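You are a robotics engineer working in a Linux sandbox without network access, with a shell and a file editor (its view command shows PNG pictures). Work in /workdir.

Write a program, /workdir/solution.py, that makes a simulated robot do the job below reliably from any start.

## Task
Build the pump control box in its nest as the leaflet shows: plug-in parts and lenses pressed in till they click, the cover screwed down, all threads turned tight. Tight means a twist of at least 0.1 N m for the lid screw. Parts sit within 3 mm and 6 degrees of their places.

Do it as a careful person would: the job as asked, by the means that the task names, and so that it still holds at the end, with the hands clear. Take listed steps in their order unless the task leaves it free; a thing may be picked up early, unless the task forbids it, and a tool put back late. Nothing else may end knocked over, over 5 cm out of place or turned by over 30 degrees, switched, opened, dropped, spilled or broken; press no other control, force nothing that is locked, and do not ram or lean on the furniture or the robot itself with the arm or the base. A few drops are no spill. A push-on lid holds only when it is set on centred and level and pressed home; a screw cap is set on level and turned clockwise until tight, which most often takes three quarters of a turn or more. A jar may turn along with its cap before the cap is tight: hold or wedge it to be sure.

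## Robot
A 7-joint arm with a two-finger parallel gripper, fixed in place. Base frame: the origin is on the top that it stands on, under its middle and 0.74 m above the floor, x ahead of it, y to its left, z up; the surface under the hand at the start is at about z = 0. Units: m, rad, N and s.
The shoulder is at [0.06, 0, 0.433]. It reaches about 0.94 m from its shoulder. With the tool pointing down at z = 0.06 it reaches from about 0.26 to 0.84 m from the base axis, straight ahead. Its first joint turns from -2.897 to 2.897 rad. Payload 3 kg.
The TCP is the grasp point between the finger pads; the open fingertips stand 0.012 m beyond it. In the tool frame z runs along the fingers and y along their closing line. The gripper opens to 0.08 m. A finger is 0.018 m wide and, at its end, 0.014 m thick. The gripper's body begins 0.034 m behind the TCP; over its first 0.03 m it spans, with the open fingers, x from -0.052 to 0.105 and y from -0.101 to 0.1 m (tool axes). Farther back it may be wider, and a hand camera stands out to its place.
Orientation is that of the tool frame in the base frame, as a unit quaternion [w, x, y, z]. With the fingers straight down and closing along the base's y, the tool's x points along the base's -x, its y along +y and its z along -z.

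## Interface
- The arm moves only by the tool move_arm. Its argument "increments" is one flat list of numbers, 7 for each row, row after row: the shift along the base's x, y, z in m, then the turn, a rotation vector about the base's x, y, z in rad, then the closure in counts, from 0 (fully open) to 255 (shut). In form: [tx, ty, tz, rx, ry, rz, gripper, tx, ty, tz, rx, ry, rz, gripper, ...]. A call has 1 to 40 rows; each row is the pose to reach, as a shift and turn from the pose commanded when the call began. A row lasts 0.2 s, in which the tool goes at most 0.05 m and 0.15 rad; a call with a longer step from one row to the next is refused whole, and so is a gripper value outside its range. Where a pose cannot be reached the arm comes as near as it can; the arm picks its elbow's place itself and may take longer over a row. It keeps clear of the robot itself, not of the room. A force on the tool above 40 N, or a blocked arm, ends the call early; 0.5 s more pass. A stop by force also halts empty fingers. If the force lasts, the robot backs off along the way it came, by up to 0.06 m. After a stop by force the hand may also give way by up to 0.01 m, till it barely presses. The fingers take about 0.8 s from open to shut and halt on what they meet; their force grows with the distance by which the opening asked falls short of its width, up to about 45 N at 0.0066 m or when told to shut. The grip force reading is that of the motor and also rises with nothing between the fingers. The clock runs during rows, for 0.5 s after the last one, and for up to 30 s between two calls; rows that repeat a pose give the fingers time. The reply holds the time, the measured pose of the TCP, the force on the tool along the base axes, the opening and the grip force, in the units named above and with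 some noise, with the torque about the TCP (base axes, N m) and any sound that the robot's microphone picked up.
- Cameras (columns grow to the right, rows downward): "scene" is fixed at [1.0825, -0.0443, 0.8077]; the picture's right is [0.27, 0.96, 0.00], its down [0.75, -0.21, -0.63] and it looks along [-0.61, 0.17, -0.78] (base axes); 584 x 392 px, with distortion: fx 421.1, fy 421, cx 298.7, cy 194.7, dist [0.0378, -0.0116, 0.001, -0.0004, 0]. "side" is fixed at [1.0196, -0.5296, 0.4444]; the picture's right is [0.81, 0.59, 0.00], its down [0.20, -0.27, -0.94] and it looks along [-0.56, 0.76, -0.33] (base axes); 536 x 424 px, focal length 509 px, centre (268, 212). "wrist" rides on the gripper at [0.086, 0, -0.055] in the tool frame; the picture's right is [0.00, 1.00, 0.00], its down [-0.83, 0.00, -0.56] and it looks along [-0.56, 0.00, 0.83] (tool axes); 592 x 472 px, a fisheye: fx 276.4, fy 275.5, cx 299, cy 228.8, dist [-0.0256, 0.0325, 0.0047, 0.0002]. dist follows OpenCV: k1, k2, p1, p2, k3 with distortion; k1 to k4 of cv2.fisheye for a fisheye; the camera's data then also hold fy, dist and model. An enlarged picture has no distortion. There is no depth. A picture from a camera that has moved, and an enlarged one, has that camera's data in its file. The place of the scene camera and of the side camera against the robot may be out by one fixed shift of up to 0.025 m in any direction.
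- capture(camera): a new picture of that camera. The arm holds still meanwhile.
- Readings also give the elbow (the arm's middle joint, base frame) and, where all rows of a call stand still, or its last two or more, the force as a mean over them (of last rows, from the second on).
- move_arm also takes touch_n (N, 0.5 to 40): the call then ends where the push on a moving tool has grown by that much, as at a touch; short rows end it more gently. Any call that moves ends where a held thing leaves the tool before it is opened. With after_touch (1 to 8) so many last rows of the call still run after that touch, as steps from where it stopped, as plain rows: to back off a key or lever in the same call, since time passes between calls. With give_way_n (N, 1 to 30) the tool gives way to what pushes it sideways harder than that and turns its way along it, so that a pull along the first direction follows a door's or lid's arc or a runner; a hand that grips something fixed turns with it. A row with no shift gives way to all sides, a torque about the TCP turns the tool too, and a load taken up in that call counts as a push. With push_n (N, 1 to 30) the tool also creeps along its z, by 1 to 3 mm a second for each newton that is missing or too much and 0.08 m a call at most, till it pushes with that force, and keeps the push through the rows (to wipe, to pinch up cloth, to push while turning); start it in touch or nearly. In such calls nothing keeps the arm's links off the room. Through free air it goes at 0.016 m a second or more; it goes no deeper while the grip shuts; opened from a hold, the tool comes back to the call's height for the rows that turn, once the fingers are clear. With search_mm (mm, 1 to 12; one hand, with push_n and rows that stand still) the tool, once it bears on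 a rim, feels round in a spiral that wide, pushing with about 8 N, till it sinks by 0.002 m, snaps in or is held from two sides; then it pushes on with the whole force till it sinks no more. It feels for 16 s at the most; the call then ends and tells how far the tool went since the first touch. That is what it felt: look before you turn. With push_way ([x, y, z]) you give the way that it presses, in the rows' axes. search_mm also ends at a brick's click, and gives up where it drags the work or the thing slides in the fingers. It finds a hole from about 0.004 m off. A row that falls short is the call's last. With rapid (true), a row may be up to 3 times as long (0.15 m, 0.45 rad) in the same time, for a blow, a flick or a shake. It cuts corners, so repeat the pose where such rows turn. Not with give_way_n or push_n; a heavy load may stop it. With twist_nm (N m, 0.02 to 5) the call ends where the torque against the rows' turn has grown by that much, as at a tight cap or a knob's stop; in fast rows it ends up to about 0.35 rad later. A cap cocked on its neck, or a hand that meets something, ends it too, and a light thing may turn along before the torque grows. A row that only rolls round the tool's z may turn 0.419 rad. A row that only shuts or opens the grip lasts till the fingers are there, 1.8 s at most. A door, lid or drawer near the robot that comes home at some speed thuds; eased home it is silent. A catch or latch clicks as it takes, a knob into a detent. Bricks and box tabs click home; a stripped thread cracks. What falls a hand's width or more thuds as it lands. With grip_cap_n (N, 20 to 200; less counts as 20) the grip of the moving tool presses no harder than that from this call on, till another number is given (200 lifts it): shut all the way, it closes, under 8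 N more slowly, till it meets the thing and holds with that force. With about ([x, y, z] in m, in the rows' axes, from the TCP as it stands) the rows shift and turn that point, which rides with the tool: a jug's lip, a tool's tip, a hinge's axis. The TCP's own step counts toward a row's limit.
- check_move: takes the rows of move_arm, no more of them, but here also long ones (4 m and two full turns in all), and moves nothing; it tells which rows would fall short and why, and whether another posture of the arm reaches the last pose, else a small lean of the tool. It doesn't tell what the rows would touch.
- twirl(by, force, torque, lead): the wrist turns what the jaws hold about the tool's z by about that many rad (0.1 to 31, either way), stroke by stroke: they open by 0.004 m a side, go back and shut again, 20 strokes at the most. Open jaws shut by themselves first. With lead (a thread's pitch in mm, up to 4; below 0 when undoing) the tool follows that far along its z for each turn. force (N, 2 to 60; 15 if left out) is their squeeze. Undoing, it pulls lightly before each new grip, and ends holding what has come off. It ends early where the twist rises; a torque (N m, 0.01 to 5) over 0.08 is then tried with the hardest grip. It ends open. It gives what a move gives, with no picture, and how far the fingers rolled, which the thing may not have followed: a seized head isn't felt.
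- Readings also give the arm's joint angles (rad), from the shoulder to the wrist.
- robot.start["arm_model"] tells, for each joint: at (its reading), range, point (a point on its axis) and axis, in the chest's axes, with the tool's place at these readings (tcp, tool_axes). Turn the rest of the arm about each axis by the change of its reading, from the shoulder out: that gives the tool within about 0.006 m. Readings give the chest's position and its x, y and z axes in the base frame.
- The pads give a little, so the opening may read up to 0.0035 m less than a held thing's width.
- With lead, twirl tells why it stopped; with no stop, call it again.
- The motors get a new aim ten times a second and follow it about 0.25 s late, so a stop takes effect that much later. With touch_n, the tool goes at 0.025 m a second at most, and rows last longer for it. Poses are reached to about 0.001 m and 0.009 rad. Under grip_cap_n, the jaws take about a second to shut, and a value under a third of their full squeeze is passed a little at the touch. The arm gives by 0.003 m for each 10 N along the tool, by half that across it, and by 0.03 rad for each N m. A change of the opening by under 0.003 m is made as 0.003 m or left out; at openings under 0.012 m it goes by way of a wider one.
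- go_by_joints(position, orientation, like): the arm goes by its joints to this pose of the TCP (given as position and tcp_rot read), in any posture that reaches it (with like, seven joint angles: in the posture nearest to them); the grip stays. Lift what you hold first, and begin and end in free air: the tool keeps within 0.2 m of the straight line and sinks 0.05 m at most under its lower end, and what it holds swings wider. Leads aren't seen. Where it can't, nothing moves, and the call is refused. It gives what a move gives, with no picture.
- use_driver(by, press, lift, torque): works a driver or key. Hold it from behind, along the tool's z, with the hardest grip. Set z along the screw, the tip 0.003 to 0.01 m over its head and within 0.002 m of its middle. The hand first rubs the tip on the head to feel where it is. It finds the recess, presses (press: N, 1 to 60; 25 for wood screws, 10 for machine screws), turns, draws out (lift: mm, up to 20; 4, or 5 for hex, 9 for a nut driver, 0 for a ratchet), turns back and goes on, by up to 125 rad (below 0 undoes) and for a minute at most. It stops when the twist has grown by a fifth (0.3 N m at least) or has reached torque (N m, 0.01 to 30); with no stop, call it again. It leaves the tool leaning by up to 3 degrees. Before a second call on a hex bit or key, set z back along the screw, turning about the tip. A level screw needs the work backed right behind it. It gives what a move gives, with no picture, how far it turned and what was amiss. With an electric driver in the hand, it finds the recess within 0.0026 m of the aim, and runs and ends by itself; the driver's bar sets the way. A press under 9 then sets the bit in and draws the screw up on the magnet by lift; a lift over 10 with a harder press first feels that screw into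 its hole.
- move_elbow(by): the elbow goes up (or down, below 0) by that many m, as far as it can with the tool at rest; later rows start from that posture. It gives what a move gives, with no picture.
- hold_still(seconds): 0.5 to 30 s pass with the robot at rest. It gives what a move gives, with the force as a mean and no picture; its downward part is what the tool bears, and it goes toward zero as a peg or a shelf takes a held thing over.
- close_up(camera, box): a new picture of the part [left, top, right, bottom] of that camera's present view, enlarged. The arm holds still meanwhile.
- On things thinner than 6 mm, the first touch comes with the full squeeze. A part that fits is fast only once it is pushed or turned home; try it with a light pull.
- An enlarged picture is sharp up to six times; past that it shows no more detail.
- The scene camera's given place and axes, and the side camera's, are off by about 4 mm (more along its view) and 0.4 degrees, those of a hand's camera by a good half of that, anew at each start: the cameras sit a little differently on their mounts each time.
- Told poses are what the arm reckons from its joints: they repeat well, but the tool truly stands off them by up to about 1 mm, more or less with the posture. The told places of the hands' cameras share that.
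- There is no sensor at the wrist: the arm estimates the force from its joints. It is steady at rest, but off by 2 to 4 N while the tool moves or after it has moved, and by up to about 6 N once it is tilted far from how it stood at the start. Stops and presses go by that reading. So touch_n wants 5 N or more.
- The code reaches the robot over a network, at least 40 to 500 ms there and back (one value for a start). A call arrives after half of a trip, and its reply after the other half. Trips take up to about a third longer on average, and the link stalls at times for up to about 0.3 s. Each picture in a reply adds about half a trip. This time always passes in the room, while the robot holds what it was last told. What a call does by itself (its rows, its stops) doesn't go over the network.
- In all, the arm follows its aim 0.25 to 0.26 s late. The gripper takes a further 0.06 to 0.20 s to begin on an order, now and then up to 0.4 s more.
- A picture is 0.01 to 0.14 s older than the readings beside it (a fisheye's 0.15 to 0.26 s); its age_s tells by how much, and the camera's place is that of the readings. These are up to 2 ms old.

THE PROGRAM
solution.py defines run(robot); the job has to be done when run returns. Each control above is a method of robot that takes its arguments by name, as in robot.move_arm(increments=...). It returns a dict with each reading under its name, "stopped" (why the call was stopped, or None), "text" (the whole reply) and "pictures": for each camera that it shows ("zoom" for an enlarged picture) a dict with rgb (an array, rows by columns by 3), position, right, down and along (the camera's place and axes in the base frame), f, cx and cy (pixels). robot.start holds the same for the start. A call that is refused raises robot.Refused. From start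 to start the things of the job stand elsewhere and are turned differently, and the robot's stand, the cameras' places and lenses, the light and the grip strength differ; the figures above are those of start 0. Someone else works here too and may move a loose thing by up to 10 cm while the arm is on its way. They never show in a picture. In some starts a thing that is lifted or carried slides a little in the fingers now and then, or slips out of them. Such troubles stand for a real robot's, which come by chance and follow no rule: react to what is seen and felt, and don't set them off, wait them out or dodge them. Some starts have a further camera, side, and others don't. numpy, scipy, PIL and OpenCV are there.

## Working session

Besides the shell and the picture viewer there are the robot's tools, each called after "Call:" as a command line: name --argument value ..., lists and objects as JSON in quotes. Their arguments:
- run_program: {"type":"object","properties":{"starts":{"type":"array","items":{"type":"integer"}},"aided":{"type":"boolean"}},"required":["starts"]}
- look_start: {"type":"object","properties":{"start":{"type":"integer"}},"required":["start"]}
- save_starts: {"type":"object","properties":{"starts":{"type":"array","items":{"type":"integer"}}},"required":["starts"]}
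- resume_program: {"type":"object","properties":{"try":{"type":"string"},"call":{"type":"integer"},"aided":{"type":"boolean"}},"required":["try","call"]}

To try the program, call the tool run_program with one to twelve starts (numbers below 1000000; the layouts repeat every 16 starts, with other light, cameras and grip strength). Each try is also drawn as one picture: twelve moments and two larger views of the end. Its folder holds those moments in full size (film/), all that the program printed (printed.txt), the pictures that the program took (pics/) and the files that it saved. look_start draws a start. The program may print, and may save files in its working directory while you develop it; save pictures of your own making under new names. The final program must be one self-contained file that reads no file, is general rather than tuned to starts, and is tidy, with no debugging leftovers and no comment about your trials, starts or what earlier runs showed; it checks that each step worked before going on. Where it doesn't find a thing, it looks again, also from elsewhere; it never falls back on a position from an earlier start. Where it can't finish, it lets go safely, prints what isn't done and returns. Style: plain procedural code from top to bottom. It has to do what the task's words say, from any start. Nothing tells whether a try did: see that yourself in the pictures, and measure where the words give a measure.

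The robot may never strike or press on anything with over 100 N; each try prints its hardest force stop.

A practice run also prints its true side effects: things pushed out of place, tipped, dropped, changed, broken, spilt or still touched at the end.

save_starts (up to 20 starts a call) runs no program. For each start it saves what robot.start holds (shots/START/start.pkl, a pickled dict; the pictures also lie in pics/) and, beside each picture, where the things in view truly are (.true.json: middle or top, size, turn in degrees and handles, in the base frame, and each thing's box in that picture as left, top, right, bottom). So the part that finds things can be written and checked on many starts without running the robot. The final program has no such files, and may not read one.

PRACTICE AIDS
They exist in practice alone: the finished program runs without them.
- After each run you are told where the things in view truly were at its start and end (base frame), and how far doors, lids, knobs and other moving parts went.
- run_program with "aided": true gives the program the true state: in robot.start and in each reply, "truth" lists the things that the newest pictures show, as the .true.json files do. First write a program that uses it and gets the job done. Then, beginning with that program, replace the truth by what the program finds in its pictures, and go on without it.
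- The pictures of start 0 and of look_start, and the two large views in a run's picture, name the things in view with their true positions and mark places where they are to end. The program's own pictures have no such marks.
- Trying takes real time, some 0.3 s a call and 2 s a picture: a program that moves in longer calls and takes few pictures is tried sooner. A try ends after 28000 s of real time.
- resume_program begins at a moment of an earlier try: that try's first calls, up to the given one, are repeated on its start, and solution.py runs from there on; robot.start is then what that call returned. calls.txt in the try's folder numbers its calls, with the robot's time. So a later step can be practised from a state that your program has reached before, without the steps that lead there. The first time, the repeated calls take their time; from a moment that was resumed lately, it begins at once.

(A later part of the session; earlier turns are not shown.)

View /workdir/start0/pics/000_scene.png

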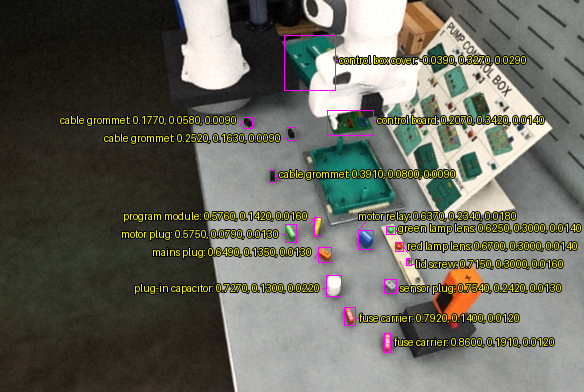

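```bash
cd /workdir; cat dev/collect.py dev/t1.py dev/base.py dev/pr.sh dev/mos.py; ls data/0 shots | head -80
```

```text
import pickle
def keep(name,v):
    cv2.imwrite(name+'.png',v.rgb[:,:,::-1]); pickle.dump(v,open(name+'.pkl','wb'))
_note=note
def note(r):
    for t in r.get('truth') or []: TR[(t['name'],tuple(t['centre']))]=t
    cell.last=r
    if r.get('stopped'): print('STOP',r['stopped'])
    return _note(r)
TR={}
def run(robot):
    cell.robot,cell.heard,cell.eye,cell.opening=robot,'',np.eye(4),80
    note(robot.start); cell.aim=cell.tool; cell.shoulder=np.array([60.,0,433]); cell.lens=view_of(robot.start['pictures']['wrist'])
    move(frame([*cell.tool[:2,3],380],cell.tool[:3,:3]))
    for k,a in enumerate(np.radians([-25,15,55,95])):
        move(hand(cell.shoulder*[1,1,0]+420*toward(a)+380*Z,a),step=45); raise_elbow(); keep(f'sw{k}',capture())
    g=[t for t in TR.values() if t['name']=='green lamp lens'][0]
    r_=[t for t in TR.values() if t['name']=='red lamp lens'][0]
    B=at(*(np.array(g['centre'][:2])*1000),0,heading(np.array(r_['centre'])-g['centre']))@at(-175,-35)
    yb=heading(B[:3,0]); parts=[t for t in TR.values() if max(t['size'])<0.06]
    for k,(x,y,rel) in enumerate([(-470,90,1.57),(-240,40,1.57),(-230,-130,2.7),(0,200,0.5),(130,-90,0),(330,-90,0),(280,60,0)]):
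        P=apply(B,[x,y,0]); a=bearing(P)+rel; T=P-44*toward(a)+310*Z
        r=norm((T-cell.shoulder)[:2]); T=T+toward(bearing(T))*(np.clip(r,290,740)-r)
        move(hand(T,a),step=45); raise_elbow(); v=capture(); keep(f'st{k}',v)
        for t in list(parts):
            c=np.array(t['centre'])*1000; u=project(v,c)
            if norm((c-P)[:2])<150 and 30<u[1]<262:
                keep(f"z{k}_{t['name'].replace(' ','-')}_{c[0]:.0f}",enlarge(c,45)); parts.remove(t)
        if k==3: keep('leaf',enlarge(apply(B,[0,220,130]),330))
        if k in(5,6): keep(f'drv{k}',enlarge(apply(B,[415,20,90]),150))
    for k,rel in enumerate([-1.5,0,1.5,3.0]):
        P=apply(B,[0,0,30]); a=bearing(P)+rel
        move(hand(P+20*toward(a)+[0,0,280 if k==0 else 200],a),step=45); raise_elbow(); keep(f'cal{k}',enlarge(P,130))
    pickle.dump((B,list(TR.values())),open('truth.pkl','wb'))
exec(open('/workdir/dev/off.py').read())
ims=[];E={}
for s in range(16):
    cell.eye=np.eye(4); balance(s)
    B,T=TRUTH(s); vs=[V(s,f'cal{k}') for k in range(4)]; t0=time.time()
    r=match(vs[0],SHAPES['base'],B[:3,3]+[10,-8,0],25,[np.eye(4)]); t1=time.time()
    c=fit(vs,SHAPES['base'],r.pose,(5,5,0,0,0,3),(6,4,3,2,1,1,.6,.6),eye_slack=(3,3,3,.3,.3,.3))
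    per=[]
    cell.eye=c.eye
    for v in vs:
        q=fit([v],SHAPES['base'],c.pose,(5,5,5,0,0,3),(1,.6,.6)); per.append(xyy(q.pose)-xyy(c.pose))
    E[s]=(c.eye,c.pose)
    print(s,'%.2f %.2f'%(r.support,c.support),xyy(inv(B)@c.pose),c.eye[:3,3],np.degrees(rotvec(c.eye[:3,:3])),np.abs(per).max(0),'%.1f %.1f'%(t1-t0,time.time()-t1))
    if s in(0,2): ims+=[draw(v,SHAPES['base'],c.pose,s=1.5) for v in vs[1:3]]
sheet(ims,2); pickle.dump(E,open('/workdir/dev/eyes.pkl','wb'))
import numpy as np, cv2, pickle
from scipy.spatial.transform import Rotation as Rot
np.set_printoptions(precision=4, suppress=True, linewidth=160)
S = {}
def q2R(q): return Rot.from_quat([q[1], q[2], q[3], q[0]]).as_matrix()
def R2q(R):
    q = Rot.from_matrix(R).as_quat(); return [q[3], q[0], q[1], q[2]]
def Rz(a): return Rot.from_rotvec([0,0,a]).as_matrix()
def Ry(a): return Rot.from_rotvec([0,a,0]).as_matrix()
DOWN = np.diag([-1.,1,-1])
def down(yaw, pitch=0.): return Rz(yaw) @ Ry(pitch) @ DOWN
def note(r):
    if 'position' in r:
        S['r']=r; S['p']=np.array(r['position']); S['R']=q2R(r['tcp_rot'])
    return r
def init(robot):
    S['robot']=robot; note(robot.start); S['g']=0; S['n']=0
def rows_to(p, R, g, step=0.045, rstep=0.14):
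    d = np.array(p)-S['p']; rv = Rot.from_matrix(R@S['R'].T).as_rotvec()
    n = max(1,int(np.ceil(max(np.linalg.norm(d)/step, np.linalg.norm(rv)/rstep))))
    return [list(d*(i+1)/n)+list(rv*(i+1)/n)+[g] for i in range(n)]
def go(p, R=None, g=None, step=0.045, hold=0, **kw):
    if R is None: R=S['R']
    if g is None: g=S['g']
    S['g']=g
    rows=rows_to(p,R,g,step)
    rows+= [rows[-1]]*hold
    r=note(S['robot'].move_arm(increments=[float(x) for row in rows[:40] for x in row], **kw))
    print('go',np.array(p),'->',S['p'],'rerr',Rot.from_matrix(R@S['R'].T).as_rotvec(),'stop',r['stopped'],'F',r['contact_force'],'gap',r['finger_gap'],'j',r['joint angles'], list(r['pictures']) if r.get('pictures') else None)
    return r
def project(c, P):
    P=np.atleast_2d(P)-c['position']
    X=np.stack([P@c['right'],P@c['down'],P@c['along']],1)
    fy=c.get('fy',c['f'])
    if c.get('model')=='fisheye':
        r=np.hypot(X[:,0],X[:,1])+1e-12; th=np.arctan2(r,X[:,2]); k=c['dist']
        td=th*(1+k[0]*th**2+k[1]*th**4+k[2]*th**6+k[3]*th**8)
        return np.stack([c['f']*td*X[:,0]/r+c['cx'], fy*td*X[:,1]/r+c['cy']],1)
    x=X[:,0]/X[:,2]; y=X[:,1]/X[:,2]
    if c.get('model')=='radial':
        k1,k2,p1,p2,k3=c['dist']; r2=x*x+y*y; s=1+k1*r2+k2*r2**2+k3*r2**3
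        x,y=x*s+2*p1*x*y+p2*(r2+2*x*x), y*s+p1*(r2+2*y*y)+2*p2*x*y
    return np.stack([c['f']*x+c['cx'], fy*y+c['cy']],1)
def save(name, r, cam):
    p = dict(r['pictures'][cam]); p['tcp']=S['p'].copy(); p['R']=S['R'].copy(); p['truth']=r.get('truth')
    cv2.imwrite(name+'.png', p['rgb'][:,:,::-1])
    pickle.dump(p, open(name+'.pkl','wb'))
    return p
def cap(name, cam='wrist'):
    return save(name, note(S['robot'].capture(camera=cam)), cam)
def zoom_at(name, c, P, half, cam='wrist'):
    u,v=project(c,P)[0]; H,W=c['rgb'].shape[:2]
    hv=half*H/W
    box=[int(max(0,u-half)),int(max(0,v-hv)),int(min(W,u+half)),int(min(H,v+hv))]
    r=note(S['robot'].close_up(camera=cam, box=box))
    p=save(name,r,'zoom')
    print(name, box, r['text'][:200], {k:(v.shape if k=='rgb' else v) for k,v in p.items() if k not in ('truth','R')})
    return p
CAMOFF=np.array([0.086,0,-0.055]); CAMDIR=np.array([-0.5624,0,0.8269])
def look_pose(P, dist, yaw, pitch):
    R=down(yaw,pitch)
    return np.array(P)-R@CAMDIR*dist-R@CAMOFF, R

def wristcam():
    R=S['R']; c=dict(S['robot'].start['pictures']['wrist']) if 'wrist' in S['robot'].start.get('pictures',{}) else None
    TC=np.array([[0,1,0],[-0.8269,0,-0.5624],[-0.5624,0,0.8269]]).T
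    M=R@TC
    return dict(position=S['p']+R@CAMOFF,right=M[:,0],down=M[:,1],along=M[:,2],f=276.4,fy=275.5,cx=299.,cy=228.8,dist=[-0.0256,0.0325,0.0047,0.0002],model='fisheye')
def zoom(name,P,rad):
    c=wristcam(); d=np.linalg.norm(np.array(P)-c['position'])
    half=max(20,276*rad/d)
    u,v=project(c,P)[0]
    box=[int(max(0,u-half)),int(max(0,v-half)),int(min(592,u+half)),int(min(472,v+half))]
    r=note(S['robot'].close_up(camera='wrist', box=box))
    p=save(name,r,'zoom'); print(name,box,p['f'],p['cx'],p['cy'],p['rgb'].shape)
    return p

# ---- commanded-pose tracking helpers
def sync(): S['cp']=S['p'].copy(); S['cR']=S['R'].copy()
def mv(p=None,R=None,g=None,step=0.045,hold=0,tag='',**kw):
    if 'cp' not in S: sync()
    p=S['cp'] if p is None else np.array(p,float); R=S['cR'] if R is None else R
    if g is not None: S['g']=g
    d=p-S['cp']; rv=Rot.from_matrix(R@S['cR'].T).as_rotvec()
    n=max(1,int(np.ceil(max(np.linalg.norm(d)/step,np.linalg.norm(rv)/0.14))))
    rows=[list(d*(i+1)/n)+list(rv*(i+1)/n)+[S['g']] for i in range(n)]; rows+=[rows[-1]]*hold
    r=note(S['robot'].move_arm(increments=[float(x) for row in rows for x in row],**kw))
    S['cp']=p.copy(); S['cR']=R
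    show(tag,r,p,R)
    e=S['p']-S['cp']
    if r['stopped'] or 'push_n' in kw or 'give_way_n' in kw or np.linalg.norm(e)>0.0018: S['cp']=S['p'].copy()
    elif np.linalg.norm(d)>0.0015: S['cp']=S['cp']+0.4*e
    if np.linalg.norm(d)>0.02: S['cR']=Rot.from_rotvec(0.4*Rot.from_matrix(S['R']@R.T).as_rotvec()).as_matrix()@R
    return r
KN=('position','tcp_rot','contact_force','ft_torque','finger_gap','grasp_force','joint angles','elbow','chest position','chest axes','t','text','pictures','stopped','truth')
def show(tag,r,p=None,R=None):
    ex={k:v for k,v in r.items() if k not in KN and not k.startswith('joints allow')}
    print(f"{tag:8s} t={r['t']:.0f} p",(S['p']*1e3).round(1),'dp',None if p is None else ((S['p']-p)*1e3).round(1),'dr',None if R is None else (Rot.from_matrix(S['R']@R.T).as_rotvec()*1e3).round(0),'F',r['contact_force'],'T',r['ft_torque'],'gap',r['finger_gap'],r['grasp_force'],'STOP' if r['stopped'] else '',r['stopped'] or '',ex or '')
    for l in r['text'].split('\n'):
        if ':' not in l[:22] and l.strip() and not l.startswith('joints allow'): print('     |',l)
def G(w): return float(np.clip(255*(1-w/0.08),0,255))
def mm(*a): return np.array(a,float)*1e-3
def zs(name,cam,P,rad):
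    c=S['robot'].start['pictures'][cam] if 'cams' not in S else S['cams'][cam]; d=np.linalg.norm(np.array(P)-c['position']); half=c['f']*rad/d
    u,v=project(c,P)[0]; H,W=c['rgb'].shape[:2]
    r=note(S['robot'].close_up(camera=cam, box=[int(max(0,u-half)),int(max(0,v-half)),int(min(W,u+half)),int(min(H,v+half))]))
    return save(name,r,'zoom')
def settle(p,tol=0.00035):
    for i in range(6):
        e=(S['p']-p)[:2]
        if np.linalg.norm(e)<tol: break
        mv(np.array(p)+[0,0,0.002*(1-i%2)],tag='settle')
def pick(x,y,a,z,w,cap=200,zup=120,name=None):
    R=down(np.radians(a))
    mv(mm(x,y,zup),R,g=G((w+12)*1e-3)); mv(mm(x,y,z+20)); mv(mm(x,y,z),tag='down',step=0.01)
    mv(g=255,grip_cap_n=cap,tag='grip'); at=S['p'].copy()
    mv(mm(x,y,zup),tag='lift')
    if name: zoom('held_'+name,S['p'],0.035)
    return Rz(-np.radians(a))@(at-mm(x,y,0))
cat $1/printed.txt | grep -v '^  *t=' | grep -v '(592' | grep -v '^settle' | cut -c1-330 | sed 's/dr \[[^]]*\]//; s/{.mean force.: [^]]*\]//; s/.stops so far.*40 N.//; s/T \[[^]]*\]//'
import sys, cv2, numpy as np, os
def mos(files, cols, out, size=None):
    ims=[]
    for f in files:
        im=cv2.imread(f)
        if im is None: print('missing',f); continue
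        ims.append((f,im))
    H=max(i.shape[0] for _,i in ims); W=max(i.shape[1] for _,i in ims)
    if size: 
        s=size/W; W=size; H=int(H*s)
    else: s=1
    tiles=[]
    for f,im in ims:
        if s!=1: im=cv2.resize(im,None,fx=s,fy=s,interpolation=cv2.INTER_AREA if s<1 else cv2.INTER_CUBIC)[:H,:W]
        t=np.zeros((H,W,3),np.uint8); t[:im.shape[0],:im.shape[1]]=im
        cv2.putText(t,os.path.basename(f)[:-4],(4,16),0,0.5,(0,0,0),3); cv2.putText(t,os.path.basename(f)[:-4],(4,16),0,0.5,(0,255,255),1)
        tiles.append(t)
    while len(tiles)%cols: tiles.append(np.zeros((H,W,3),np.uint8))
    cv2.imwrite(out,np.vstack([np.hstack(tiles[i:i+cols]) for i in range(0,len(tiles),cols)]))
if __name__=='__main__':
    a=sys.argv[1:]; size=None
    if a[0].startswith('-s'): size=int(a[0][2:]); a=a[1:]
    mos(a[1:],int(a[0]),'/workdir/pics/m.png',size)
data/0:
cal0.pkl
cal0.png
cal1.pkl
cal1.png
cal2.pkl
cal2.png
cal3.pkl
cal3.png
calls.txt
drv5.pkl
drv5.png
drv6.pkl
drv6.png
film
film.png
leaf.pkl
leaf.png
pics
printed.txt
solution.py
st0.pkl
st0.png
st1.pkl
st1.png
st2.pkl
st2.png
st3.pkl
st3.png
st4.pkl
st4.png
st5.pkl
st5.png
st6.pkl
st6.png
sw0.pkl
sw0.png
sw1.pkl
sw1.png
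sw2.pkl
sw2.png
sw3.pkl
sw3.png
truth.pkl
z1_cable-grommet_252.pkl
z1_cable-grommet_252.png
z2_cable-grommet_177.pkl
z2_cable-grommet_177.png
z4_green-lamp-lens_625.pkl
z4_green-lamp-lens_625.png
z4_mains-plug_649.pkl
z4_mains-plug_649.png
z4_motor-plug_575.pkl
z4_motor-plug_575.png
z4_motor-relay_637.pkl
z4_motor-relay_637.png
z4_program-module_576.pkl
z4_program-module_576.png
z5_fuse-carrier_792.pkl
z5_fuse-carrier_792.png
z5_fuse-carrier_860.pkl
z5_fuse-carrier_860.png
z5_lid-screw_715.pkl
z5_lid-screw_715.png
z5_plug-in-capacitor_727.pkl
z5_plug-in-capacitor_727.png
z5_sensor-plug_754.pkl
z5_sensor-plug_754.png
z6_red-lamp-lens_670.pkl
z6_red-lamp-lens_670.png

shots:
0
1
10
11
12
13
14
15
```

```bash
cd /workdir; python3 dev/mos.py -s480 4 data/9/sw{0,1,2,3}.png data/9/st{0,1,2,3,4,5,6}.png data/9/leaf.png
```

```text
(no output)
```

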